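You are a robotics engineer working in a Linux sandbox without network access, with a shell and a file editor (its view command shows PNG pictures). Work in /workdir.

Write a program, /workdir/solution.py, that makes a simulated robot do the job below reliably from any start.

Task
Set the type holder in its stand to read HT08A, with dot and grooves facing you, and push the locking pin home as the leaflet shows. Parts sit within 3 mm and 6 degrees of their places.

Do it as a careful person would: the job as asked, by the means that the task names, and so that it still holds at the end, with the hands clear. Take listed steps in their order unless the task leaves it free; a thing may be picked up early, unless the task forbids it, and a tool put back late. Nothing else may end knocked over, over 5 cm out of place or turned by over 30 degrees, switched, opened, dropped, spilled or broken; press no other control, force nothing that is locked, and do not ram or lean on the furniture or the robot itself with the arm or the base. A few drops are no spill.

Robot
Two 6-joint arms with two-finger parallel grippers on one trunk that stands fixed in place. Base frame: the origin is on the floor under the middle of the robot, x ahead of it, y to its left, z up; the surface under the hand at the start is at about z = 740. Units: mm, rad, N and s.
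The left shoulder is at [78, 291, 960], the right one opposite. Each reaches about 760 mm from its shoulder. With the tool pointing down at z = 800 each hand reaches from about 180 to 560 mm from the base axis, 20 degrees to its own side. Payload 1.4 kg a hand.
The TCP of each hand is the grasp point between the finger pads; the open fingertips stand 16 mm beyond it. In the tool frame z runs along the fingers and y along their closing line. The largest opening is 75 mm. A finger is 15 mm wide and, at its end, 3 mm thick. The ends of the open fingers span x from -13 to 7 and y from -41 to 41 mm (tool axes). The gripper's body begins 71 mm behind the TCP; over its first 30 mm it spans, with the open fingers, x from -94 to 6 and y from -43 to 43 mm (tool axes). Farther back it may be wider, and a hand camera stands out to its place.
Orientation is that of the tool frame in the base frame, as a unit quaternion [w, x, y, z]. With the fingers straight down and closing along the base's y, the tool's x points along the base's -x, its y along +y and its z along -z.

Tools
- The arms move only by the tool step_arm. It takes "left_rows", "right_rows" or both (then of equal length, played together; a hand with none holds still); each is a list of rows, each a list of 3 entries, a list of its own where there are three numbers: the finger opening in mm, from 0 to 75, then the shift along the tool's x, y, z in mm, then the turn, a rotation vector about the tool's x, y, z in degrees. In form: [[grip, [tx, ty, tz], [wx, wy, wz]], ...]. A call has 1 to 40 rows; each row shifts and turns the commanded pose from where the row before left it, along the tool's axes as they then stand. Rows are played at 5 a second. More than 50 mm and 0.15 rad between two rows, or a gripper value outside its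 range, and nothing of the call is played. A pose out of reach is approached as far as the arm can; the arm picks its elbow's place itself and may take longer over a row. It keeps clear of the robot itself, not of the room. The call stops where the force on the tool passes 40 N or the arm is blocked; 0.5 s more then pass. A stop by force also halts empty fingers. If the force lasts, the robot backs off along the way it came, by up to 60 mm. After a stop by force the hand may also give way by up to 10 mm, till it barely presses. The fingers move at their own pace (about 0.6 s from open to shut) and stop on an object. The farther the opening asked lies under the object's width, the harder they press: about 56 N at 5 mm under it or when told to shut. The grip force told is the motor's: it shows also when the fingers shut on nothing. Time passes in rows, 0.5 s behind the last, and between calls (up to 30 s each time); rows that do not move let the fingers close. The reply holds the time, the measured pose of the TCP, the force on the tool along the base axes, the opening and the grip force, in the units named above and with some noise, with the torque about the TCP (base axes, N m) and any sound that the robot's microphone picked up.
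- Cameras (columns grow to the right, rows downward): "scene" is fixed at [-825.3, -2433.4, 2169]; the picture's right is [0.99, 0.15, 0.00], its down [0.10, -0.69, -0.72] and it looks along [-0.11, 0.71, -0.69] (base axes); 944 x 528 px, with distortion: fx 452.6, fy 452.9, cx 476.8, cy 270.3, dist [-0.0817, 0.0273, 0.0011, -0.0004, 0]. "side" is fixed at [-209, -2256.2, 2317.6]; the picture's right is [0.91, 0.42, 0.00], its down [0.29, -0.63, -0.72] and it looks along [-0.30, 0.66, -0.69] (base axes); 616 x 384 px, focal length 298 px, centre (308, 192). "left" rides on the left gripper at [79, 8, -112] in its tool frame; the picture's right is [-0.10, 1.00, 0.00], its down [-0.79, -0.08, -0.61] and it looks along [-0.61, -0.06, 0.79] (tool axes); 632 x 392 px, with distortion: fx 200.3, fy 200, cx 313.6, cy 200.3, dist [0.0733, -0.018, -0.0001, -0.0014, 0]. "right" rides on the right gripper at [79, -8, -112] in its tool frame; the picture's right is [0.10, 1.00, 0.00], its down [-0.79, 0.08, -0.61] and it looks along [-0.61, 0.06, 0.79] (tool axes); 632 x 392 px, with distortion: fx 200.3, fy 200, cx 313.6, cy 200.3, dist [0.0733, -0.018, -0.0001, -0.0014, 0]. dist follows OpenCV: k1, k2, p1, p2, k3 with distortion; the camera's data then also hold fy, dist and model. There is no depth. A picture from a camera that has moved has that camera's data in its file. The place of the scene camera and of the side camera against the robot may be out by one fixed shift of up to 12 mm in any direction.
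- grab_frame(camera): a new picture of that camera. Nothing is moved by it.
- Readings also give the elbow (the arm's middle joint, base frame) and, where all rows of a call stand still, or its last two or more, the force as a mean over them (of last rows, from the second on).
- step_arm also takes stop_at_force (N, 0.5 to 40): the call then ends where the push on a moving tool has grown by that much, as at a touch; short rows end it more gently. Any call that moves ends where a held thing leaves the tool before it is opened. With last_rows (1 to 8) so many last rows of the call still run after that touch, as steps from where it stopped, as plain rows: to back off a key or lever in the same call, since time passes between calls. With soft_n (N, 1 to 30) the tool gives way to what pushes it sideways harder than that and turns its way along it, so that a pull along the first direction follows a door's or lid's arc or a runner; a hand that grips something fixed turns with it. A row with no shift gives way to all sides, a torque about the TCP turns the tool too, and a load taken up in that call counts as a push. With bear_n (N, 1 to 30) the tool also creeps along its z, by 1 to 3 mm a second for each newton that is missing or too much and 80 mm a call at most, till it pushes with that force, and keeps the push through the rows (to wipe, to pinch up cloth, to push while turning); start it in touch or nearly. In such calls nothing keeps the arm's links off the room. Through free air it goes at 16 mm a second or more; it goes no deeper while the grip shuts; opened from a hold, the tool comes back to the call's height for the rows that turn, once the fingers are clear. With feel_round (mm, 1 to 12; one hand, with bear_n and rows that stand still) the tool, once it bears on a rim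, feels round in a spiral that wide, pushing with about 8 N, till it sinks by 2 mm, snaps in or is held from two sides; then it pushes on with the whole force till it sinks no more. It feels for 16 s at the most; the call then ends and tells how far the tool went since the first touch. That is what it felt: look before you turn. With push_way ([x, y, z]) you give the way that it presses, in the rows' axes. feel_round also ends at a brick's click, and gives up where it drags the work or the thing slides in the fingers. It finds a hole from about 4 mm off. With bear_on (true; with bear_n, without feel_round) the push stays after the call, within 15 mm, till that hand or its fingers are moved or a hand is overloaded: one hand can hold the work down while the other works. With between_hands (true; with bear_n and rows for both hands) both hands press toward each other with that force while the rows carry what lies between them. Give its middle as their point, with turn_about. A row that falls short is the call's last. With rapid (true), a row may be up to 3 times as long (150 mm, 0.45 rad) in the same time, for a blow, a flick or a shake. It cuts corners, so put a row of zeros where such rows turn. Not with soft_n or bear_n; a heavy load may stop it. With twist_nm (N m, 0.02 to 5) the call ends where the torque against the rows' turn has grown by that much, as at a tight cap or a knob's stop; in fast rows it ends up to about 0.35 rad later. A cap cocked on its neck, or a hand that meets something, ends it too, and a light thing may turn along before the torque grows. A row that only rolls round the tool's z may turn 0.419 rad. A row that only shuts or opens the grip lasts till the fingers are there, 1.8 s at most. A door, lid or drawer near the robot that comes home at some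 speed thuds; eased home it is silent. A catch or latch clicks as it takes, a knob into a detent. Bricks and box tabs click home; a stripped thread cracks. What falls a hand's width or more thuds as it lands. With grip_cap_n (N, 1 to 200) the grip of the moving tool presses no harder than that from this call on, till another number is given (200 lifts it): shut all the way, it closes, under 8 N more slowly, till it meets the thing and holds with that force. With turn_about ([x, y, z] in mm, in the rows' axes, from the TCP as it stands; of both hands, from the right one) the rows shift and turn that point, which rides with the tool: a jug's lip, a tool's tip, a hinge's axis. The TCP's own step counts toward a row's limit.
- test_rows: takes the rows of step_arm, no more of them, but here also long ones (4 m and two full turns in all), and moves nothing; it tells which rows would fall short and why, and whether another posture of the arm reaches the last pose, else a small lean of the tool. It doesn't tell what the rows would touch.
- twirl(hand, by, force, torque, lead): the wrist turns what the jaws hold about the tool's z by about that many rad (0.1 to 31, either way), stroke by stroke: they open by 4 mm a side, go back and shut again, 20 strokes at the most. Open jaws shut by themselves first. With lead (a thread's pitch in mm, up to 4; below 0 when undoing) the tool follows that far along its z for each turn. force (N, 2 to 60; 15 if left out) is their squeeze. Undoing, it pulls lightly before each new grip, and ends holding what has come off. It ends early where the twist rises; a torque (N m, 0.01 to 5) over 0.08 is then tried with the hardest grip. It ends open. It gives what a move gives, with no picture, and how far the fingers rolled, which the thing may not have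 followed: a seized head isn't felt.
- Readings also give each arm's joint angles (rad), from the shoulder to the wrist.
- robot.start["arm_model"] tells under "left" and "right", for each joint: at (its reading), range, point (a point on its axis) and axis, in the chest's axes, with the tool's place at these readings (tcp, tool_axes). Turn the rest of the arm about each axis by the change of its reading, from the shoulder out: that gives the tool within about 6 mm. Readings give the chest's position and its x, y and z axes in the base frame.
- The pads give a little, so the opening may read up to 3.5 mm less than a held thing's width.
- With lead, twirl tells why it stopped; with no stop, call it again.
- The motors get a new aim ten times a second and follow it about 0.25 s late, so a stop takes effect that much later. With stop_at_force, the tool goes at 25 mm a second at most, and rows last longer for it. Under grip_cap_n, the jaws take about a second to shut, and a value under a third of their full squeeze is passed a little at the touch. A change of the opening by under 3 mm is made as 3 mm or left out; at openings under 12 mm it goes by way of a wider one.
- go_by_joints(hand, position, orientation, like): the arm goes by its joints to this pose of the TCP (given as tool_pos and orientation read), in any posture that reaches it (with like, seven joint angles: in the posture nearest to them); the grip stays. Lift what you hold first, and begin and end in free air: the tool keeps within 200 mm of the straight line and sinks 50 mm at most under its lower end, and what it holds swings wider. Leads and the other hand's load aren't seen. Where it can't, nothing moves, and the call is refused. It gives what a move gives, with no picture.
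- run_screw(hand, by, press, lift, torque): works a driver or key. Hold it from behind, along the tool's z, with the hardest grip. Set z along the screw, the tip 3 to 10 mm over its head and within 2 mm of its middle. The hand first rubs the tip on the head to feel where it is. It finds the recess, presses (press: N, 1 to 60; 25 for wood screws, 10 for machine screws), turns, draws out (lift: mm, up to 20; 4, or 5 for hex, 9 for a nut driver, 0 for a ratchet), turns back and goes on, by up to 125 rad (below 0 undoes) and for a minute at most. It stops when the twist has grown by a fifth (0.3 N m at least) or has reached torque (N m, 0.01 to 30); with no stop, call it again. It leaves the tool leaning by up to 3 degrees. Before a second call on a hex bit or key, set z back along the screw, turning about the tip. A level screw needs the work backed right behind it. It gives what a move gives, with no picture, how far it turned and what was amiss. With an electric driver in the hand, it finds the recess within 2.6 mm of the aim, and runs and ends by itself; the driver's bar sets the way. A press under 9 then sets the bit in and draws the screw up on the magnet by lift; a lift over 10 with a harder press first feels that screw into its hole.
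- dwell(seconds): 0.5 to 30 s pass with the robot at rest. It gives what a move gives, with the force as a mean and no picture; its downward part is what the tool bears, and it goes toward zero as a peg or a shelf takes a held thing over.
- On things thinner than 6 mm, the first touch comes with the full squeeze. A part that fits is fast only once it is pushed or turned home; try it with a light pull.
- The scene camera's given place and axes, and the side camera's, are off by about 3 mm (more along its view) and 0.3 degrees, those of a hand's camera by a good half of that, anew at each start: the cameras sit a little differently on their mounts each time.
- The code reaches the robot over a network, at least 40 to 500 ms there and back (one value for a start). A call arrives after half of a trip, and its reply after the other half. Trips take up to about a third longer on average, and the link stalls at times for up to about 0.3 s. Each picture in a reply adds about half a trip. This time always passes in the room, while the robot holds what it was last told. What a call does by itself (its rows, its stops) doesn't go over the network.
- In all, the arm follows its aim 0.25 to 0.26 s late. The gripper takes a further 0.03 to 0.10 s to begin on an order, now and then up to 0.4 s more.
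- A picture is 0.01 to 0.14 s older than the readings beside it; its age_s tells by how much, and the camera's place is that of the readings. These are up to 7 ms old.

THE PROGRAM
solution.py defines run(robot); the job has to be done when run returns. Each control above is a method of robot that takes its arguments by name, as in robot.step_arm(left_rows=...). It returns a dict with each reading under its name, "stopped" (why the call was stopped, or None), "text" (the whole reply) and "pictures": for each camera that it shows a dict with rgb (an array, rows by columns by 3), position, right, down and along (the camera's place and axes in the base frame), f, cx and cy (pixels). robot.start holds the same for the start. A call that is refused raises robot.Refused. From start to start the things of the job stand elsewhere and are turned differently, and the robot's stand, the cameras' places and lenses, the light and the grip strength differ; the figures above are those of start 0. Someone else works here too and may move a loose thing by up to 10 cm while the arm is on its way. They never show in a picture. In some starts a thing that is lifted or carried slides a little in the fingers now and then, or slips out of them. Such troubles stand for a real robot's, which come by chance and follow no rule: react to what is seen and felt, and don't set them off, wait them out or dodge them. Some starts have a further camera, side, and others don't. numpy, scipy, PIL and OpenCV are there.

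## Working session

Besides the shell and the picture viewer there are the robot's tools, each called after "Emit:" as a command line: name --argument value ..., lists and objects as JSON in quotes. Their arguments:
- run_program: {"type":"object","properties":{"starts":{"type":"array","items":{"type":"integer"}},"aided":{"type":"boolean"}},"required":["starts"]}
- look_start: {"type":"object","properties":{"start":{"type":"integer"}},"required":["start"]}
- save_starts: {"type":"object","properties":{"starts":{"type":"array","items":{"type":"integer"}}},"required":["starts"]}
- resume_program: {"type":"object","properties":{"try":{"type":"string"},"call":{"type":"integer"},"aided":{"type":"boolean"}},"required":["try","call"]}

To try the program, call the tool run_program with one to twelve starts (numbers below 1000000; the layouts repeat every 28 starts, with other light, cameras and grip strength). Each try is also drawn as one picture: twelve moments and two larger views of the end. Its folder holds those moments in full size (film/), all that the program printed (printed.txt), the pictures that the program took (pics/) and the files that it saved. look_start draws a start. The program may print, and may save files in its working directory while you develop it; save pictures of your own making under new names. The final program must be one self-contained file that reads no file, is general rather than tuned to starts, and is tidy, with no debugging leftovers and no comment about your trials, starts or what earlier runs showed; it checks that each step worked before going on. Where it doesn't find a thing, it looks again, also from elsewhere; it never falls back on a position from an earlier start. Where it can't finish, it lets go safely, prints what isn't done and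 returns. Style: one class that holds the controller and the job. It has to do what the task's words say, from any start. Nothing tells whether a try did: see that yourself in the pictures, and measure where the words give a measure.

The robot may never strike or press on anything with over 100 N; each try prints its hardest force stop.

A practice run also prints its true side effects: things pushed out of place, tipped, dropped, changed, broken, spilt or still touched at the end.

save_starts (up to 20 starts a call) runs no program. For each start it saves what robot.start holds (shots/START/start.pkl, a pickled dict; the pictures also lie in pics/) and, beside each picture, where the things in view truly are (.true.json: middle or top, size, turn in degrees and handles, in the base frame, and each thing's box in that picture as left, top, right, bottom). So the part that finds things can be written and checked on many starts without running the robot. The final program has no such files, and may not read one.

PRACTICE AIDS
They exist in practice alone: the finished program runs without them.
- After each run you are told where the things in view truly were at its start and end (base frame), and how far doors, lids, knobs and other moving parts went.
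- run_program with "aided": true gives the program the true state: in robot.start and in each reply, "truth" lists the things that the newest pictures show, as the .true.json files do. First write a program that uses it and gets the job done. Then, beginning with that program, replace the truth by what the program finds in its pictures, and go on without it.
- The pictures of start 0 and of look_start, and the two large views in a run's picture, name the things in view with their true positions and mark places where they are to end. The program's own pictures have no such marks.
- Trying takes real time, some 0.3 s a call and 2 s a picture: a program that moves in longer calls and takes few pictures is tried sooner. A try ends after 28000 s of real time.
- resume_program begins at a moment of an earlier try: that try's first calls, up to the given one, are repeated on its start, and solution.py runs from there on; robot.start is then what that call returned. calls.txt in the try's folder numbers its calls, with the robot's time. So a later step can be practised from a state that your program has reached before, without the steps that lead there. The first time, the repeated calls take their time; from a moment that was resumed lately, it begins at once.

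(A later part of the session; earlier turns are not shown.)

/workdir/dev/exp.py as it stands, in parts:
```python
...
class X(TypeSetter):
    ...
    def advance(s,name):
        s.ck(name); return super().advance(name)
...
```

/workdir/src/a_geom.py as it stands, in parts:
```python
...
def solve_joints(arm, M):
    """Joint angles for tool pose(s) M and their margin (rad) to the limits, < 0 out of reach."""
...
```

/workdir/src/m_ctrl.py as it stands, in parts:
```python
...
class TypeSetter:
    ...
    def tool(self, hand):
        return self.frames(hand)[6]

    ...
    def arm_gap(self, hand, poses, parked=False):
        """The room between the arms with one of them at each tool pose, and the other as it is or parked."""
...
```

Emit:
run_program --starts '[7,10,12,13]'

```text
start 7: the program ran to its end; ended at 2648 s after 1196 calls; force stops 0; side effects: none; picture: runs/067_start7/film.png
truly, at the start (base frame, mm): type holder middle [494.0, 80.0, 758.0], turned 48.0 degrees; figure eight type middle [521.0, 254.0, 761.0], turned 82.0 degrees; letter a type middle [508.0, 294.0, 761.0], turned -108.0 degrees; letter h type middle [510.0, 181.0, 747.0], turned 88.0 degrees; figure zero type middle [346.0, 123.0, 761.0], turned 161.0 degrees; letter t type middle [366.0, 315.0, 761.0], turned 8.0 degrees; locking pin middle [372.0, 11.0, 745.0], turned -72.0 degrees; letter v type middle [416.0, 270.0, 767.0], turned -91.0 degrees; letter x type middle [415.0, 178.0, 767.0], turned -94.0 degrees; letter m type middle [462.0, 223.0, 767.0], turned -91.0 degrees; type block middle [438.0, 201.0, 748.0], turned -91.0 degrees; medium collet middle [415.0, -165.0, 760.0], turned -90.0 degrees; pin rest middle [450.0, 5.0, 752.0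], turned -90.0 degrees; small collet middle [415.0, -230.0, 760.0], turned -90.0 degrees; chuck body middle [505.0, -168.0, 779.0], turned -90.0 degrees; large collet middle [415.0, -295.0, 760.0], turned -90.0 degrees
truly, at the end (base frame, mm): type holder middle [570.0, 150.0, 784.0], turned -90.0 degrees; figure eight type middle [570.0, 133.0, 818.0], turned -90.0 degrees; letter a type middle [475.0, 382.0, 747.0], turned -90.0 degrees; letter h type middle [570.0, 184.0, 818.0], turned -91.0 degrees; figure zero type middle [570.0, 150.0, 818.0], turned -89.0 degrees; letter t type middle [570.0, 167.0, 818.0], turned -90.0 degrees; locking pin middle [372.0, 11.0, 745.0], turned -72.0 degrees; knurled nut middle [420.0, -375.0, 752.0], turned -90.0 degrees; large collet middle [415.0, -295.0, 760.0], turned -90.0 degrees; letter v type middle [416.0, 271.0, 767.0], turned -91.0 degrees; small collet middle [415.0, -230.0, 760.0], turned -90.0 degrees; letter x type middle [414.0, 179.0, 767.0], turned -94.0 degrees; letter m type middle [461.0, 224.0, 767.0], turned -91.0 degrees; type block middle [437.0, 202.0, 748.0], turned -91.0 degrees; medium collet middle [415.0, -165.0, 760.0], turned -90.0 degrees; chuck body middle [505.0, -168.0, 779.0], turned -90.0 degrees

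start 10: the program ran to its end; ended at 1314 s after 688 calls; force stops 0; side effects: none; picture: runs/067_start10/film.png
truly, at the start (base frame, mm): type holder middle [490.0, 65.0, 773.0], turned -157.0 degrees; figure eight type middle [198.0, -28.0, 761.0], turned -60.0 degrees; letter a type middle [515.0, 204.0, 761.0], turned 20.0 degrees; letter h type middle [349.0, -209.0, 761.0], turned 57.0 degrees; figure zero type middle [417.0, -139.0, 761.0], turned -155.0 degrees; letter t type middle [231.0, -49.0, 761.0], turned 0.0 degrees; locking pin middle [358.0, 90.0, 759.0], turned -178.0 degrees; letter x type middle [293.0, 129.0, 767.0], turned -88.0 degrees; letter m type middle [337.0, 177.0, 767.0], turned -88.0 degrees; letter v type middle [289.0, 221.0, 767.0], turned -88.0 degrees; type block middle [315.0, 153.0, 748.0], turned -88.0 degrees; holder block middle [450.0, 200.0, 759.0], turned -90.0 degrees; pin rest middle [300.0, -95.0, 752.0], turned -90.0 degrees; medium collet middle [265.0, -265.0, 760.0], turned -90.0 degrees; chuck body middle [355.0, -268.0, 779.0], turned -90.0 degrees; chuck body middle [425.0, -268.0, 779.0], turned -90.0 degrees
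truly, at the end (base frame, mm): type holder middle [420.0, 51.0, 784.0], turned -89.0 degrees; figure eight type middle [420.0, 33.0, 818.0], turned -89.0 degrees; letter a type middle [420.0, 17.0, 818.0], turned -91.0 degrees; letter h type middle [420.0, 85.0, 818.0], turned -89.0 degrees; figure zero type middle [420.0, 51.0, 818.0], turned -89.0 degrees; letter t type middle [420.0, 67.0, 818.0], turned -90.0 degrees; locking pin middle [413.0, 39.0, 805.0], turned -90.0 degrees; large collet middle [265.0, -395.0, 760.0], turned -90.0 degrees; small collet middle [265.0, -330.0, 760.0], turned -90.0 degrees; chuck body middle [355.0, -268.0, 779.0], turned -90.0 degrees; letter v type middle [289.0, 221.0, 767.0], turned -88.0 degrees; medium collet middle [265.0, -265.0, 760.0], turned -90.0 degrees; knurled nut middle [270.0, -475.0, 752.0], turned -90.0 degrees; chuck body middle [425.0, -268.0, 779.0], turned -90.0 degrees; letter m type middle [337.0, 177.0, 767.0], turned -88.0 degrees; chuck block middle [425.0, -268.0, 755.0], turned -90.0 degrees

start 12: the program ran to its end; ended at 1129 s after 586 calls; force stops 0; side effects: none; picture: runs/067_start12/film.png
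truly, at the start (base frame, mm): type holder middle [476.0, 131.0, 773.0], turned 76.0 degrees; figure eight type middle [573.0, -98.0, 761.0], turned 38.0 degrees; letter a type middle [306.0, 63.0, 761.0], turned -70.0 degrees; letter h type middle [346.0, -47.0, 761.0], turned -171.0 degrees; figure zero type middle [414.0, -13.0, 761.0], turned 162.0 degrees; letter t type middle [494.0, -56.0, 761.0], turned -123.0 degrees; locking pin middle [354.0, -210.0, 745.0], turned -145.0 degrees; pin rest middle [381.0, -132.0, 752.0], turned -80.0 degrees; medium collet middle [365.0, -265.0, 760.0], turned -90.0 degrees; chuck body middle [455.0, -268.0, 779.0], turned -90.0 degrees; letter x type middle [367.0, 77.0, 767.0], turned -90.0 degrees; small collet middle [365.0, -330.0, 760.0], turned -90.0 degrees; letter v type middle [367.0, 169.0, 767.0], turned -90.0 degrees; letter m type middle [413.0, 123.0, 767.0], turned -90.0 degrees; type block middle [390.0, 100.0, 748.0], turned -90.0 degrees; chuck body middle [525.0, -268.0, 779.0], turned -90.0 degrees
truly, at the end (base frame, mm): type holder middle [520.0, 51.0, 784.0], turned -90.0 degrees; figure eight type middle [519.0, 34.0, 818.0], turned -90.0 degrees; letter a type middle [520.0, 16.0, 818.0], turned -90.0 degrees; letter h type middle [520.0, 84.0, 818.0], turned -90.0 degrees; figure zero type middle [520.0, 50.0, 818.0], turned -90.0 degrees; letter t type middle [520.0, 67.0, 818.0], turned -90.0 degrees; locking pin middle [512.0, 39.0, 805.0], turned -91.0 degrees; large collet middle [365.0, -395.0, 760.0], turned -90.0 degrees; small collet middle [365.0, -330.0, 760.0], turned -90.0 degrees; medium collet middle [365.0, -265.0, 760.0], turned -90.0 degrees; knurled nut middle [370.0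, -475.0, 752.0], turned -90.0 degrees; chuck body middle [455.0, -268.0, 779.0], turned -90.0 degrees; letter v type middle [367.0, 169.0, 767.0], turned -90.0 degrees; chuck body middle [525.0, -268.0, 779.0], turned -90.0 degrees; chuck block middle [525.0, -268.0, 755.0], turned -90.0 degrees; letter m type middle [413.0, 123.0, 767.0], turned -90.0 degrees

start 13: the program ran to its end; ended at 875 s after 363 calls; force stops 0; side effects: none; picture: runs/067_start13/film.png
truly, at the start (base frame, mm): type holder middle [481.0, 222.0, 773.0], turned 60.0 degrees; figure eight type middle [446.0, 295.0, 761.0], turned 14.0 degrees; letter a type middle [374.0, 245.0, 761.0], turned -81.0 degrees; letter h type middle [472.0, -67.0, 761.0], turned -46.0 degrees; figure zero type middle [298.0, 29.0, 761.0], turned 75.0 degrees; letter t type middle [457.0, 33.0, 761.0], turned 129.0 degrees; locking pin middle [430.0, -185.0, 745.0], turned 4.0 degrees; letter x type middle [367.0, 77.0, 767.0], turned -90.0 degrees; letter v type middle [367.0, 169.0, 767.0], turned -90.0 degrees; pin rest middle [400.0, -95.0, 752.0], turned -90.0 degrees; letter m type middle [413.0, 123.0, 767.0], turned -90.0 degrees; type block middle [390.0, 100.0, 748.0], turned -90.0 degrees; medium collet middle [365.0, -265.0, 760.0], turned -90.0 degrees; chuck body middle [455.0, -268.0, 779.0], turned -90.0 degrees; holder block middle [550.0, 200.0, 759.0], turned -90.0 degrees; small collet middle [365.0, -330.0, 760.0], turned -90.0 degrees
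truly, at the end (base frame, mm): type holder middle [520.0, 50.0, 784.0], turned -90.0 degrees; figure eight type middle [446.0, 295.0, 761.0], turned 14.0 degrees; letter a type middle [374.0, 245.0, 761.0], turned -81.0 degrees; letter h type middle [520.0, 84.0, 818.0], turned -90.0 degrees; figure zero type middle [298.0, 29.0, 761.0], turned 75.0 degrees; letter t type middle [471.0, 59.0, 747.0], turned 166.0 degrees; locking pin middle [430.0, -185.0, 745.0], turned 4.0 degrees; large collet middle [365.0, -395.0, 760.0], turned -90.0 degrees; small collet middle [365.0, -330.0, 760.0], turned -90.0 degrees; medium collet middle [365.0, -265.0, 760.0], turned -90.0 degrees; knurled nut middle [370.0, -475.0, 752.0], turned -90.0 degrees; chuck body middle [455.0, -268.0, 779.0], turned -90.0 degrees; letter v type middle [367.0, 169.0, 767.0], turned -90.0 degrees; chuck body middle [525.0, -268.0, 779.0], turned -90.0 degrees; letter m type middle [413.0, 123.0, 767.0], turned -90.0 degrees; chuck block middle [525.0, -268.0, 755.0], turned -90.0 degrees
```

```bash
cd /workdir; for s in 7 10 12 13; do ./S $s; done
```

```text
runs/067_start7
[62 t117] stock holder:0.67 pin:0.63 X:0.81 T:0.78 A:0.71 V:0.81 8:0.80 M:0.75 0:0.78? H:0.76 unread 0 stand [571.01 145.96 7
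[62 t117] plan holder right c44.2 o57 SKEW20 [-36.    0.  -13.5] rest [520. -60. 787.] [1
[94 t206] plan holder right c19.9 o43 [ 15.   -0.  -18.5] rest [520. -60. 787.] [-180.   
[171 t354] plan H left c35.2 o30 [-0. -3. 11.] rest [460. 380. 747.] [-90.   0. 135.]
[199 t398] plan H left c37.1 o30 [-0. -3.  0.] rest [460. 380. 747.] [-90.   0. 180.]
[207 t415] !! the left arm stopped short: stopped in row 8 (left hand): the held thing left the tool; the commanded pose is n
[221 t441]   find H [481.53 387.7  746.26] [-89.94  -0.13 112.42] unread 0
[221 t441] plan H left c32.4 o30 [-0. -3.  6.] rest [460. 380. 747.] [-90.   0.  90.]
[274 t546] plan H left c25.5 o30 [-0. -3.  0.] rest [380. 380. 747.] [-90.   0. -90.]
[289 t585] !! the left arm stopped short: stopped in row 20 (left hand): the held thing left the tool; the commanded pose is 
[303 t609]   find H False unread 1
[313 t647]   inspect H False a0.78 e3 [348.58 391.74 746.37] [ 90.04  -0.07 155.75]
[313 t647] plan H left c42.4 o30 [  0.   3. -10.] rest [360. 380. 747.] [90.  0. 90.]
[350 t731]   inspect H True a0.57 e20 [360. 380. 747.] [90.  0. 90.]
[350 t731]   find H [360. 380. 747.] [90.  0. 90.] unread 0
[350 t731] plan H left c21.6 o30 [ 0.  3. 18.] rest [440.  380.  761.5] [  0.   0. 135.]
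[458 t943]   inspect 0 True a0.78 e137 [346.59 121.63 760.69] [ -0.01   0.08 160.53]
[471 t965] !! the left arm stopped short: stopped in row 6 (left hand): the held thing left the tool; the commanded pose is n
[486 t992]   find 0 [345.64 120.87 760.61] [ -0.23  -0.03 167.29] unread 0
[505 t1039] plan 0 left c15.1 oinf [ 0.98 -2.01 14.81] rest [400.  360.  761.5] [  0.   0
[611 t1242] !! the left arm stopped short: stopped in row 9 (left hand): the held thing left the tool; the commanded pose is 
runs/067_start10
[62 t108] stock holder:0.69 pin:0.60 H:0.60 T:0.69 M:0.80 V:0.84 A:0.75 8:0.58 0:0.75 X:0.84 unread 0 stand [415.41  57.14 73
[62 t108] plan pin right c19.3 o30 [12. -0.  2.] rest [491.53 -88.47 747.66] [   0.    -2
[128 t251] plan H right c15.8 o30 [ 0.  0. 11.] rest [380.  -80.  761.5] [  0.   0. -45.]
[188 t360] plan T left c15.7 o30 [-3.  0.  0.] rest [280.  340.  761.5] [0. 0. 0.]
[267 t491] !! the right arm stopped short: stopped in row 9 (right hand): the held thing left the tool; the commanded pose is
[282 t518]   find 0 False unread 1
[294 t556]   inspect 0 True a0.64 e23 [ 425.41 -177.11  746.23] [-166.56   89.93  109.15]
[294 t556]   find 0 [ 425.41 -177.11  746.23] [-166.56   89.93  109.15] unread 0
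[294 t556] plan 0 right c28.6 o30 [-3.  0.  6.] rest [520.  20. 747.] [-90.  90.   0.]
[325 t636]   inspect 0 True a0.67 e32 [ 410.54 -162.49  746.28] [-162.11   89.83   -1.5 ]
[325 t636]   find 0 [ 410.54 -162.49  746.28] [-162.11   89.83   -1.5 ] unread 0
[325 t636] plan 0 right c26.4 o30 [-3.  0.  6.] rest [520.  20. 747.] [135.  90.   0.]
[395 t758] plan 8 left c17.2 o30 [-0. -3. 11.] rest [240.    0.  761.5] [  0.   0. -90.]
[457 t858]   lead False [-4.1 2.4 -0.7]1 [1.9 -1.8 -0.9]1 [2.8 -3.2 -2.5]0 [1.6 -1.7 -5.8]3
[458 t861] !! the type 8 didn't go in
[493 t917] !! the type A is not in the grip
[507 t944]   find A [512.27 205.93 746.64] [-90.07  -0.1   21.28] unread 0
[507 t944] plan A left c32.7 o30 [-0. -3.  0.] rest [480. 340. 747.] [-90.   0.  90.]
[519 t977] !! the left arm stopped short: stopped in row 6 (left hand): the held thing left the tool; the commanded pose is n
[534 t1008]   find A False unread 1
[536 t1021]   inspect A True a0.78 e35 [499.32 367.85 746.34] [-47.73  89.94 102.97]
runs/067_start12
[62 t111] stock holder:0.67 pin:0.67 V:0.83 T:0.79 H:0.82 8:0.78 A:0.78 X:0.79 M:0.75 0:0.82? unread 0 stand [510.36  42.55 7
[116 t242] plan H left c11.7 oinf [-0.05 -2.17 10.88] rest [420.  300.  761.5] [  0.   0.
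[163 t318]   lead False [-2.1 4.3 -1.6]-1 [2.2 -2.2 -1.5]3 [6.3 -1.8 0.5]5
[164 t322] !! the type H didn't go in
[181 t349]   lead False [-4.7 1.8 -2.5]5 [3.1 -3.2 -1.7]6 [6.1 -2.6 0.0]11
[191 t367] plan H left c13.4 oinf [-0.01 -3.03  9.65] rest [420.  300.  761.5] [  0.   0.
[289 t549]   inspect 0 True a0.82 e108 [402.82 -19.06 761.24] [  0.11  -0.22 161.67]
[326 t624] plan 8 right c16.4 o30 [0. 0. 0.] rest [ 460.  -100.   761.5] [  0.   0. -45.]
[357 t682] !! the type 8 is not where it was
[370 t711]   find 8 False unread 1
[376 t736]   inspect 8 True a0.73 e42 [450.68 -92.17 746.45] [ 134.33  -89.86 -178.88]
[376 t736]   find 8 [450.68 -92.17 746.45] [ 134.33  -89.86 -178.88] unread 0
[376 t736] plan 8 right c22.4 o30 [ 3.  0. 18.] rest [ 500.  -120.   761.5] [  0.   0. 13
[431 t842]   lead False [-2.6 2.3 -3.8]0 [-0.3 -1.1 -6.0]-1 [-4.4 9.2 -7.1]-3
[432 t845] !! the type 8 didn't go in
[501 t965] plan pin right c21.7 o30 [12. -0.  2.] rest [ 488.02 -120.    747.66] [  0.   
[521 t1004] plan NONE pin [ 486.74 -120.97  832.99] [  0.9  -4.7 179.2]
[521 t1004] plan pin right c99.0 oinf [13.89  0.41 -1.94] rest ANY
[521 t1004] !! lay_down
[540 t1045]   find pin [ 516.61 -112.89  746.85] [   0.04   -2.51 -159.83] unread 0
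[586 t1129] end 511
runs/067_start13
[62 t110] stock holder:0.75 pin:0.68 V:0.86 A:0.81 8:0.78 H:0.82 M:0.78 T:0.81 X:0.81 0:0.80 unread 0 stand [512.77  57.33 73
[88 t185]   lead False [-1.4 0.4 -3.1]-3 [-1.1 -1.3 -4.6]-2 [8.7 12.3 -6.5]-3
[89 t187] !! the holder didn't go in
[102 t209]   lead False [-0.9 1.6 -5.4]-5 [-0.7 0.1 -8.5]-4 [16.5 24.0 -6.5]-1
[184 t348] !! the left arm stopped short: stopped in row 7 (left hand): the held thing left the tool; the commanded pose is n
[197 t370]   find T False unread 3
[209 t418]   inspect T True a0.69 e32 [464.06  65.46 746.39] [ 90.08  -0.04 166.24]
[209 t418]   find T [464.06  65.46 746.39] [ 90.08  -0.04 166.24] unread 2
[209 t418] plan NONE T [464.06  65.46 746.39] [ 90.08  -0.04 166.24]
[209 t418] plan NONE T [541.04  57.72 753.96] [-5.16 90.   85.28]
[209 t418] !! no way to grip the type T
[223 t463]   inspect T True a0.74 e27 [464.35  65.72 746.48] [ 90.03  -0.   166.31]
[223 t463]   find T [464.35  65.72 746.48] [ 90.03  -0.   166.31] unread 2
[223 t463] plan NONE T [464.35  65.72 746.48] [ 90.03  -0.   166.31]
[237 t504]   inspect T True a0.74 e25 [464.27  65.63 746.54] [ 90.02   0.01 166.29]
[237 t504]   find T [464.27  65.63 746.54] [ 90.02   0.01 166.29] unread 2
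[237 t504] plan NONE T [464.27  65.63 746.54] [ 90.02   0.01 166.29]
[251 t544]   inspect T True a0.74 e26 [464.24  65.72 746.54] [ 90.02  -0.   166.23]
[251 t544]   find T [464.24  65.72 746.54] [ 90.02  -0.   166.23] unread 2
[251 t544] plan NONE T [464.24  65.72 746.54] [ 90.02  -0.   166.23]
[265 t584]   inspect T True a0.72 e24 [464.3   65.6  746.45] [ 90.04   0.01 166.22]
```

```bash
cd /workdir && ./L 13 | sed -n 2,32p | grep -v "place m"; ./L 12 | awk '/\[376 /{f=1} /\[470 /{f=0} f' | grep -v "place m" | head -24
```

```text
[62 t110] stock holder:0.75 pin:0.68 V:0.86 A:0.81 8:0.78 H:0.82 M:0.78 T:0.81 X:0.81 0:0.80 unread 0 stand [512.77  57.33 739.58] [ -0.08   0.17 -89.29]
[62 t110] == CK holder
[62 t110] plan holder left c5.0 o43 [ 0.   0.  -9.5] x[-1.   0.  -0.2] z[ 0.2  0.  -1. ] low [-0.0 -9.0 -0.0]
[76 t165]   grip w27.1 a0.67 anch 0.63/82 0.59/92 slip [-2.6 -0.1 -1.4 0.1 -0.0 0.1] corr [0.8 -2.2 -0.4 -0.2 -0.5 -0.3]
[79 t167]   grip w27.1 a0.56 anch 0.61/66 0.55/90 slip [0.5 -0.1 -0.7 -0.2 0.0 0.0] corr [1.4 -1.2 -2.5 -0.1 -0.4 0.2]
[88 t185]   lead False [-1.4 0.4 -3.1]-3 [-1.1 -1.3 -4.6]-2 [8.7 12.3 -6.5]-3
[89 t187] !! the holder didn't go in
[90 t190] == CK holder
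[90 t190] plan holder left c4.4 oinf [ -1.75   0.14 -12.  ] x[-1.  -0.  -0.2] z[ 0.2 -0.  -1. ] low [-0.0 -9.0 -0.0]
[94 t193]   grip w27.1 a0.57 anch 0.58/65 0.59/82 slip [-0.4 0.0 0.4 0.2 -0.4 -0.2] corr [2.5 0.1 -2.7 0.2 -0.4 -0.0]
[97 t196]   grip w27.1 a0.63 anch 0.61/62 0.56/84 slip [0.3 -0.1 0.0 -0.2 0.4 -0.0] corr [1.9 -0.6 -1.4 -0.4 -0.2 -0.1]
[102 t209]   lead False [-0.9 1.6 -5.4]-5 [-0.7 0.1 -8.5]-4 [16.5 24.0 -6.5]-1
[103 t212] !! the holder didn't go in
[104 t215] == CK holder
[104 t215] plan holder left c11.4 oinf [ -1.96   0.23 -11.59] x[-1.   0.  -0.2] z[ 0.2 -0.  -1. ] low [-0.0 -9.0 -0.0]
[108 t218]   grip w27.1 a0.64 anch 0.61/70 0.60/84 slip [-0.1 0.2 -0.0 0.5 -0.1 0.1] corr [1.6 -1.7 -0.5 -0.5 -0.4 -0.2]
[111 t221]   grip w27.1 a0.64 anch 0.57/61 0.56/88 slip [0.2 -0.0 -0.1 -0.3 0.2 0.2] corr [0.9 -0.6 -1.0 -0.0 -0.2 -0.0]
[122 t244]   lead True [-0.5 1.1 -5.1]-4 [0.7 -0.7 -7.5]-6 [3.8 2.9 -10.9]-5 [2.4 2.4 -11.1]-5 [0.8 0.3 -39.2]6
[130 t258]   seat a0.79 [0.59, 0.59] [0.2 0.0 -0.4 0.2 -0.6 -0.2] 
[130 t258] == CK H
[130 t258] plan H left c4.1 o30 [ 0.  0. 11.] x[-0.9  0.  -0.3] z[ 0.3  0.  -0.9] low [7.0 -7.0 0.0]
[149 t287]   grip w13.2 a0.65 anch 0.72/96 0.68/147 slip [-0.9 -0.1 1.6 0.4 1.3 -0.3] corr [2.0 1.5 -3.2 0.3 -0.4 -0.1]
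[152 t290]   grip w13.2 a0.61 anch 0.64/68 0.68/148 slip [0.7 0.0 -1.3 0.0 -0.1 -0.1] corr [0.7 0.4 -1.1 0.5 -0.2 0.1]
[163 t311]   lead True [-7.4 3.4 -2.5]5 [1.4 -0.9 -3.0]0 [2.9 -1.5 -6.4]-1 [1.5 -1.4 -11.3]6 [1.2 -1.0 -19.6]5
[171 t325]   seat a0.78 [0.7, 0.71] [0.3 0.2 0.7 -0.3 1.2 0.3] 
[171 t325] == CK T
[171 t325] plan T left c7.8 o30 [-0. -3. 18.] x[-0.  -1.  -0.2] z[ 0.   0.2 -1. ] low [7.0 -7.0 0.0]
[376 t736]   elev [37, 35, 36] [161, 166, 158]
[376 t736]   inspect 8 True a0.73 e42 [450.68 -92.17 746.45] [ 134.33  -89.86 -178.88]
[376 t736]   find 8 [450.68 -92.17 746.45] [ 134.33  -89.86 -178.88] unread 0
[376 t736] == CK 8
[376 t736] plan 8 right c22.4 o30 [ 3.  0. 18.] x[-0.6  0.   0.8] z[-0.8  0.  -0.6] rest [ 500.  -120.   761.5] [  0.   0. 135.]
[394 t774]   grip w13.2 a0.56 anch 0.00/130 0.00/36 slip [-0.7 0.3 2.6 -0.3 0.4 -0.0] corr [-0.5 1.4 -1.2 -0.1 0.1 -0.1]
[400 t782]   down 6 -1.5
[404 t789] == CK 8
[404 t789] plan 8 right c6.5 o30 [ 3. -0. 11.] x[ 0.9 -0.  -0.5] z[-0.5  0.  -0.9] low [7.0 -7.0 0.0]
[420 t824]   grip w13.2 a0.44 anch 0.56/24 0.56/26 slip [-0.1 -0.2 -1.1 -0.3 -0.8 1.2] corr [0.7 -0.2 -3.3 0.4 -0.7 0.3]
[423 t826]   grip w13.2 a0.29 anch 0.49/23 0.57/27 slip [0.6 -0.0 -0.6 0.2 0.6 0.1] corr [1.1 0.5 -1.3 0.5 -1.0 0.7]
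[431 t842]   lead False [-2.6 2.3 -3.8]0 [-0.3 -1.1 -6.0]-1 [-4.4 9.2 -7.1]-3
[432 t845] !! the type 8 didn't go in
[433 t848] == CK 8
[433 t848] plan 8 right c6.3 oinf [ 1.71 -0.35  9.85] x[ 0.9  0.  -0.5] z[-0.5  0.  -0.9] low [7.0 -7.0 0.0]
[437 t852]   grip w13.2 a0.44 anch 0.57/25 0.57/25 slip [-0.8 -0.3 -0.4 -0.2 0.6 0.1] corr [0.9 0.4 -1.6 0.2 -0.5 0.5]
[440 t855]   grip w13.2 a0.41 anch 0.55/21 0.57/25 slip [0.4 0.0 -0.5 -0.1 0.4 0.2] corr [0.6 -0.1 -1.5 0.3 -1.0 0.7]
[451 t876]   lead True [-3.5 0.5 -3.7]5 [-0.4 -0.5 -5.7]-1 [0.5 1.7 -8.8]-3 [-0.5 1.1 -16.2]1 [-0.5 1.1 -17.4]-1
[460 t892]   seat a0.64 [0.58, 0.58] [-0.4 0.1 0.1 -0.1 0.4 -0.6] 
[460 t892] == CK A
[460 t892] plan A left c6.0 o30 [ 3.  0. 15.] x[-0.9  0.  -0.5] z[ 0.5  0.  -0.9] low [7.0 -7.0 0.0]
[479 t927]   grip w13.2 a0.66 anch 0.58/126 0.55/116 slip [-2.0 0.2 -0.6 -0.5 -0.8 0.5] corr [-1.0 0.4 -1.3 0.5 -0.2 0.1]
[482 t929]   grip w13.2 a0.56 anch 0.51/107 0.55/124 slip [0.7 0.1 -1.0 0.3 0.8 0.0] corr [-1.0 0.5 0.2 0.6 -0.1 0.0]
[493 t950]   lead True [-4.6 1.4 -3.1]4 [1.2 -1.2 -2.8]-1 [2.2 -1.0 -6.5]-2 [0.2 -0.1 -13.0]-1 [-0.2 0.2 -15.9]1
```

```bash
cd /workdir && ./L 7 | awk '/\[611 /{f=1} f' | grep -v "place m\|CK\|ONE VIEW\|elev" | cut -c1-135 | sed -E 's/\] x\[.*\] z\[[^]]*\]/]/' | head -90
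```

```text
[611 t1242] PLAY [504.18 298.46 882.78] [-178.54  -21.58 -111.79] stopped in row 9 (left hand): the held thing left the tool; the comma
[611 t1242] !! the left arm stopped short: stopped in row 9 (left hand): the held thing left the tool; the commanded pose is now the me
[625 t1270]   find A False unread 1
[639 t1323]   inspect A True a0.71 e20 [516.98 328.25 746.39] [90.11  0.1  80.58]
[639 t1323]   find A [516.98 328.25 746.39] [90.11  0.1  80.58] unread 0
[639 t1323] plan A left c35.7 o30 [0. 3. 0.] rest [400. 380. 747.] [90.  0.  0.]
[657 t1362]   grip w13.1 a0.56 anch 0.00/45 0.00/28 slip [-0.7 1.0 -3.5 0.5 4.5 0.1] corr [1.2 -1.4 -0.2 0.2 0.3 -0.1]
[658 t1365] plan NONE A [399.1  379.7  832.62] [94.6  -0.    0.34]
[658 t1365] plan A left c99.0 oinf [-0.97 -0.57 -0.67] rest ANY
[658 t1365] !! lay_down
[677 t1414]   find A False unread 1
[679 t1425]   inspect A True a0.74 e19 [480.22 380.28 746.43] [90.07 -0.13 30.05]
[679 t1425]   find A [480.22 380.28 746.43] [90.07 -0.13 30.05] unread 0
[679 t1425] plan A left c34.7 o30 [0. 3. 6.] rest [480. 380. 747.] [ 90.   0. -90.]
[691 t1450]   grip w13.3 a0.74 anch 0.00/19 slip [-1.8 0.5 3.4 0.4 -1.6 0.0] corr [0.6 -0.2 0.1 -0.1 -0.1 0.0]
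[696 t1459]   down 10 -6.5
[700 t1466] plan A left c39.4 o58 SKEW-40 [0. 3. 6.] rest [480. 380. 747.] [ 90.   0. -90.]
[716 t1512]   grip w13.3 a0.76 anch 0.00/21 slip [0.1 0.5 2.8 -0.1 -1.2 -0.0] corr [0.7 0.2 0.5 -0.1 -0.0 -0.1]
[725 t1525]   down 10 -6.1
[729 t1532] plan A left c39.4 o58 SKEW-40 [0. 3. 6.] rest [480. 380. 747.] [ 90.   0. -90.]
[745 t1577]   grip w13.3 a0.77 anch 0.00/17 slip [-0.0 0.5 3.1 0.0 -1.9 0.1] corr [1.2 1.2 0.9 0.1 0.1 -0.1]
[751 t1587]   down 10 -6.6
[755 t1594] plan A left c39.4 o58 SKEW-40 [0. 3. 6.] rest [480. 380. 747.] [ 90.   0. -90.]
[771 t1639]   grip w13.1 a0.75 anch 0.00/19 slip [-2.7 0.5 3.4 0.2 -1.3 -0.0] corr [0.4 0.6 -0.0 -0.1 -0.1 -0.1]
[780 t1652]   down 10 -5.1
[784 t1659] plan A left c39.4 o58 SKEW-40 [0. 3. 6.] rest [480. 380. 747.] [ 90.   0. -90.]
[797 t1699] PLAY [469.92 383.98 847.31] [-177.98    1.2   139.72] stopped in row 6 (left hand): the held thing left the tool; the comma
[797 t1699] !! the left arm stopped short: stopped in row 6 (left hand): the held thing left the tool; the commanded pose is now the me
[811 t1727]   find A False unread 1
[813 t1740]   inspect A True a0.77 e37 [478.18 376.52 746.4 ] [  89.96    0.15 -129.66]
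[813 t1740]   find A [478.18 376.52 746.4 ] [  89.96    0.15 -129.66] unread 0
[813 t1740] plan A left c34.8 o30 [  0.   3. -10.] rest [480. 380. 747.] [ 90.   0. -90.]
[831 t1788]   grip w13.5 a0.59 anch 0.00/15 0.00/9 slip [-1.4 0.5 1.7 -0.2 -0.6 -0.3] corr [0.3 0.1 -1.2 -0.3 -0.1 -0.0]
[835 t1796]   down 6 -2.5
[839 t1802] plan A left c39.7 o58 SKEW-40 [  0.   3. -10.] rest [480. 380. 747.] [ 90.   0. -90.]
[856 t1850]   grip w13.3 a0.59 anch 0.00/13 0.00/7 slip [5.9 1.2 0.7 0.4 1.3 0.8] corr [1.0 0.6 0.1 -0.3 -0.1 -0.1]
[864 t1861]   down 6 -3.0
[868 t1868] plan A left c39.7 o58 SKEW-40 [  0.   3. -10.] rest [480. 380. 747.] [ 90.   0. -90.]
[886 t1918]   grip w13.4 a0.60 anch 0.00/13 0.00/8 slip [3.9 0.9 0.1 0.1 -0.1 0.7] corr [1.0 0.5 -0.5 -0.0 -0.1 -0.2]
[894 t1930]   down 6 -1.2
[898 t1936] plan A left c39.7 o58 SKEW-40 [  0.   3. -10.] rest [480. 380. 747.] [ 90.   0. -90.]
[916 t1986]   grip w13.3 a0.65 anch 0.00/15 0.00/9 slip [4.9 0.8 2.1 0.1 -0.4 0.5] corr [0.8 -0.2 -0.5 -0.0 -0.2 -0.1]
[922 t1995]   down 6 -2.2
[926 t2003] plan A left c39.7 o58 SKEW-40 [  0.   3. -10.] rest [480. 380. 747.] [ 90.   0. -90.]
[939 t2042] PLAY [491.36 386.36 848.56] [-178.65    0.16  142.88] stopped in row 5 (left hand): the held thing left the tool; the comma
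[939 t2042] !! the left arm stopped short: stopped in row 5 (left hand): the held thing left the tool; the commanded pose is now the me
[953 t2074]   find A False unread 2
[955 t2087]   inspect A True a0.75 e34 [482.75 396.15 746.36] [  89.93    0.14 -118.02]
[955 t2087]   find A [482.75 396.15 746.36] [  89.93    0.14 -118.02] unread 1
[955 t2087] plan A left c34.8 o30 [0. 3. 6.] rest [480. 380. 747.] [ 90.   0. -90.]
[969 t2124]   grip w13.1 a0.74 anch 0.00/20 slip [-3.0 0.4 4.2 0.2 -0.8 -0.1] corr [0.6 0.3 -0.2 -0.1 -0.0 -0.1]
[978 t2137]   down 10 -5.4
[982 t2144] plan A left c41.7 o58 SKEW-40 [0. 3. 6.] rest [480. 380. 747.] [ 90.   0. -90.]
[998 t2189]   grip w13.1 a0.75 anch 0.00/19 slip [-7.1 0.3 3.9 -0.0 1.0 0.0] corr [0.8 0.4 -0.5 -0.1 -0.1 -0.1]
[1003 t2198]   down 10 -6.0
[1007 t2204] plan A left c41.7 o58 SKEW-40 [0. 3. 6.] rest [480. 380. 747.] [ 90.   0. -90.]
[1018 t2244]   grip w13.3 a0.74 anch 0.00/20 slip [-0.7 0.5 2.4 -0.1 -1.2 0.1] corr [0.7 0.4 0.3 -0.0 -0.1 -0.2]
[1027 t2257]   down 10 -6.2
[1031 t2264] plan A left c41.7 o58 SKEW-40 [0. 3. 6.] rest [480. 380. 747.] [ 90.   0. -90.]
[1047 t2308]   grip w13.3 a0.76 anch 0.00/20 slip [3.4 0.4 2.1 -0.1 -1.4 -0.2] corr [0.7 0.5 0.1 -0.0 -0.1 -0.1]
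[1056 t2322]   down 10 -5.6
[1060 t2329] plan A left c41.7 o58 SKEW-40 [0. 3. 6.] rest [480. 380. 747.] [ 90.   0. -90.]
[1076 t2373]   grip w13.1 a0.74 anch 0.00/22 slip [-11.5 0.2 1.6 -0.0 -2.1 0.1] corr [0.8 1.1 -0.0 -0.1 0.0 -0.3]
[1083 t2384]   down 10 -6.1
[1087 t2390] plan A left c41.7 o58 SKEW-40 [0. 3. 6.] rest [480. 380. 747.] [ 90.   0. -90.]
[1103 t2435]   grip w13.3 a0.76 anch 0.00/18 slip [0.4 0.5 4.6 0.1 -0.7 -0.0] corr [0.6 0.4 0.4 0.0 -0.1 -0.1]
[1109 t2444]   down 10 -6.1
[1113 t2452] plan A left c41.7 o58 SKEW-40 [0. 3. 6.] rest [480. 380. 747.] [ 90.   0. -90.]
[1128 t2497]   grip w13.3 a0.74 anch 0.00/22 slip [3.6 0.4 3.5 -0.2 -0.9 0.1] corr [1.1 0.3 0.5 0.0 0.0 -0.1]
[1137 t2510]   down 10 -5.4
[1141 t2517] plan A left c41.7 o58 SKEW-40 [0. 3. 6.] rest [480. 380. 747.] [ 90.   0. -90.]
[1157 t2564]   grip w13.3 a0.74 anch 0.00/18 slip [-1.7 0.4 3.1 0.2 -1.5 -0.0] corr [0.5 0.3 0.5 0.2 -0.1 -0.1]
[1166 t2577]   down 10 -5.9
[1170 t2584] plan A left c41.7 o58 SKEW-40 [0. 3. 6.] rest [480. 380. 747.] [ 90.   0. -90.]
[1186 t2629]   grip w13.0 a0.74 anch 0.00/22 slip [-2.1 0.4 7.7 0.0 0.5 -0.0] corr [0.7 0.4 -0.1 -0.2 0.0 -0.1]
[1191 t2638]   down 10 -5.6
[1196 t2648] end 1327
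```

```bash
cd /workdir && cat > dev/todo.py <<'E'
op=j.play
def play(hand,aims):
    op(hand,aims); a=j.arms[hand]; q,m=solve_joints(a,np.array(aims))
    print(j.robot.n,len(aims),'q',np.degrees(a.q).round(1),'short',np.degrees(q[-1]-a.q).round(1),'margin',m.min().round(2),'gap',j.arm_gap(hand,[j.tool(hand)]).round(),j.reply[hand+'_ft_force'],[l for l in j.reply['text'].split('\n') if not l.startswith(('left_','right_','clock','chest'))])
j.play=play
j.advance('holder')
E
sed -n 110,204p src/a_geom.py
```

```text
def between(A, B, count):
    """So many frames evenly on the way from A to B, the last being B."""
    return [twisted(A, twist_between(A, B) * i / count) for i in range(1, count + 1)]


def leaning(x, y, z, yaw=0, forward=0, sideways=0):
    """Tool pose(s) with the fingers down, leaning forward and sideways, then turned."""
    return shift(x, y, z) @ rz(yaw) @ ry(-np.asarray(forward)) @ rx(sideways) @ ry(180)


def lattice(*ranges):
    return np.stack(np.meshgrid(*ranges, indexing="ij"), axis=-1).reshape(-1, len(ranges))


def skew(w):
    return np.cross(np.eye(3), w[..., None, :])


# ---------------------------------------------------------------- the arms

JOINT_AXES = (2, 1, 1, 1, 0, 2)


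def arm_geometry(model):
    """Link offsets and joint ranges of an arm; every joint is zero with the arm straight up."""
    used = [0, 1, 3, 4, 5, 6]
    point = np.array(model["point"])[used] + SHOULDER_Z * EZ
    axis = unit(np.array(model["axis"])[used])
    tool = axes_frame(model["tool_axes"], np.array(model["tcp"]) + SHOULDER_Z * EZ)
    wrist = point[4] + axis[4] * ((point[5] - point[4]) @ axis[4])
    lengths = norm(np.diff(np.vstack([point[1:4], wrist]), axis=0))
    links = [np.r_[point[0, :2], point[1, 2]], norm((point[1] - point[0])[:2]) * EX,
             *(lengths[:, None] * EZ), 0 * EZ, -apply(inv(tool), wrist)]
    arm = Record(links=np.array(links), limits=np.tile([-9.0, 9.0], (6, 1)))
    q = solve_joints(arm, tool)[0]
    sign = np.sign(np.sum(joint_axes(link_frames(arm, q)) * axis, axis=1))
    play = np.array(model["range"])[used] - np.array(model["at"])[used, None]
    arm.limits = np.sort(q[:, None] + sign[:, None] * play, axis=1)
    return arm


def link_frames(arm, q):
    """The frames of the six joints and of the tool."""
    M, frames = np.eye(4), []
    for i, axis in enumerate(JOINT_AXES):
        M = M @ shift(*arm.links[i]) @ spin(axis, q[..., i])
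        frames.append(M)
    return np.stack(frames + [M @ shift(*arm.links[6])], axis=-3)


def tool_pose(arm, q):
    return link_frames(arm, q)[..., 6, :, :]


def joint_axes(frames):
    return np.stack([frames[..., i, :3, a] for i, a in enumerate(JOINT_AXES)], axis=-2)


def jacobian(frames, point):
    axes = joint_axes(frames)
    return np.vstack([np.cross(axes, point - frames[:6, :3, 3]).T, axes.T])


def solve_joints(arm, M):
    """Joint angles for tool pose(s) M and their margin (rad) to the limits, < 0 out of reach."""
    wrist = M[..., :3, 3] - M[..., :3, :3] @ arm.links[6] - arm.links[0]
    turn = np.arctan2(wrist[..., 1], wrist[..., 0])
    R = spin(2, -turn) @ M
    pitch = np.arctan2(R[..., 0, 2], R[..., 2, 2]) % (2 * np.pi)
    upper, fore, hand = arm.links[2:5, 2]
    out = norm(wrist[..., :2]) - arm.links[1, 0] - hand * np.sin(pitch)
    up = wrist[..., 2] - hand * np.cos(pitch)
    cosine = (out ** 2 + up ** 2 - upper ** 2 - fore ** 2) / (2 * upper * fore)
    elbow = np.arccos(np.clip(cosine, -1, 1))
    shoulder = np.arctan2(out, up) - np.arctan2(fore * np.sin(elbow), upper + fore * np.cos(elbow))
    q = np.stack([turn, shoulder, elbow, pitch - shoulder - elbow,
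                  -np.arcsin(np.clip(R[..., 1, 2], -1, 1)),
                  np.arctan2(R[..., 1, 0], R[..., 1, 1])], axis=-1)
    margin = np.minimum(q - arm.limits[:, 0], arm.limits[:, 1] - q).min(axis=-1)
    return q, np.minimum(margin, np.minimum(elbow - 0.25, 4 * (0.97 - cosine)))


def gravity_load(frames):
    """Rough torque (N m) of the arm's weight on each joint."""
    p = frames[:, :3, 3]
    masses = [(1.5, (p[1] + p[2]) / 2, 2), (1.0, (p[2] + p[3]) / 2, 3), (0.4, p[3], 4),
              (0.4, p[4], 5), (0.9, apply(frames[6], [-30, 0, -95]), 6)]
    axes = joint_axes(frames)
    return sum(9.81e-3 * kg * np.sum(np.cross(at - p[:6], -EZ) * axes, axis=1) * (np.arange(6) < n)
               for kg, at, n in masses)


def read_pose(reply, hand):
    w, x, y, z = reply[hand + "_orientation"]
    return frame(Rotation.from_quat([x, y, z, w]).as_matrix(), reply[hand + "_tool_pos"])
```

Emit:
resume_program --try "067_start13" --call 90

```text
start 13: the program crashed; ended at 190 s after 0 calls; force stops 0; side effects: type holder is still touched; picture: runs/068_start13/film.png
truly, at the start (base frame, mm): type holder middle [481.0, 222.0, 773.0], turned 60.0 degrees; figure eight type middle [446.0, 295.0, 761.0], turned 14.0 degrees; letter a type middle [374.0, 245.0, 761.0], turned -81.0 degrees; letter h type middle [472.0, -67.0, 761.0], turned -46.0 degrees; figure zero type middle [298.0, 29.0, 761.0], turned 75.0 degrees; letter t type middle [457.0, 33.0, 761.0], turned 129.0 degrees; locking pin middle [430.0, -185.0, 745.0], turned 4.0 degrees; letter x type middle [367.0, 77.0, 767.0], turned -90.0 degrees; letter v type middle [367.0, 169.0, 767.0], turned -90.0 degrees; pin rest middle [400.0, -95.0, 752.0], turned -90.0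 degrees; letter m type middle [413.0, 123.0, 767.0], turned -90.0 degrees; type block middle [390.0, 100.0, 748.0], turned -90.0 degrees; medium collet middle [365.0, -265.0, 760.0], turned -90.0 degrees; chuck body middle [455.0, -268.0, 779.0], turned -90.0 degrees; holder block middle [550.0, 200.0, 759.0], turned -90.0 degrees; small collet middle [365.0, -330.0, 760.0], turned -90.0 degrees
truly, at the end (base frame, mm): type holder middle [514.0, 51.0, 858.0], turned -89.0 degrees; figure eight type middle [446.0, 295.0, 761.0], turned 14.0 degrees; letter a type middle [374.0, 245.0, 761.0], turned -81.0 degrees; letter h type middle [472.0, -67.0, 761.0], turned -46.0 degrees; figure zero type middle [298.0, 29.0, 761.0], turned 75.0 degrees; letter t type middle [457.0, 33.0, 761.0], turned 129.0 degrees; locking pin middle [430.0, -185.0, 745.0], turned 4.0 degrees; pin rest middle [400.0, -95.0, 752.0], turned -90.0 degrees; letter m type middle [413.0, 123.0, 767.0], turned -90.0 degrees; medium collet middle [365.0, -265.0, 760.0], turned -90.0 degrees; letter x type middle [367.0, 77.0, 767.0], turned -90.0 degrees; type block middle [390.0, 100.0, 748.0], turned -90.0 degrees; holder block middle [550.0, 200.0, 759.0], turned -90.0 degrees; chuck body middle [455.0, -268.0, 779.0], turned -90.0 degrees; letter v type middle [367.0, 169.0, 767.0], turned -90.0 degrees; small collet middle [365.0, -330.0, 760.0], turned -90.0 degrees
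Traceback (most recent call last):
  File "/workdir/dev/exp.py", line 106, in run
    j.say('end',round(time.time()-T0)); sys.stdout=out
    ~~~~~^^^^^^^^^^^^^^^^^^^^^^^^^^^^^
  File "/workdir/dev/exp.py", line 17, in say
    def say(s,*a): print(f'[{s.robot.n} t{s.reply["clock"]:.0f}]',*a,file=LOG,flush=True)
                             ^^^^^^^^^
AttributeError: 'NoneType' object has no attribute 'n'
```

```bash
cd /workdir && cut -c1-330 runs/068_start13/log.txt | head -30
```

```text
resume 189.8 /workdir/dev/ck/run/13_189.8.pkl
Traceback (most recent call last):
  File "/workdir/dev/exp.py", line 104, in run
    try: exec(open('/workdir/dev/todo.py').read(),{**globals(),'j':j})
         ~~~~^^^^^^^^^^^^^^^^^^^^^^^^^^^^^^^^^^^^^^^^^^^^^^^^^^^^^^^^^
  File "<string>", line 6, in <module>
  File "/workdir/dev/exp.py", line 19, in advance
    s.ck(name); return super().advance(name)
    ~~~~^^^^^^
  File "/workdir/dev/exp.py", line 22, in ck
    dump(s,f'/workdir/dev/ck/run/{os.getcwd().split("start")[-1]}_{rep["clock"]:.1f}.pkl'); s.robot=r
    ~~~~^^^^^^^^^^^^^^^^^^^^^^^^^^^^^^^^^^^^^^^^^^^^^^^^^^^^^^^^^^^^^^^^^^^^^^^^^^^^^^^^^^
  File "/workdir/dev/dbg.py", line 94, in dump
    with open(f,'wb') as h: P(h).dump(o)
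                            ~~~~~~~~~^^^
_pickle.PicklingError: Can't pickle <function play at 0x7fafb53825c0>: attribute lookup play on exp failed
```

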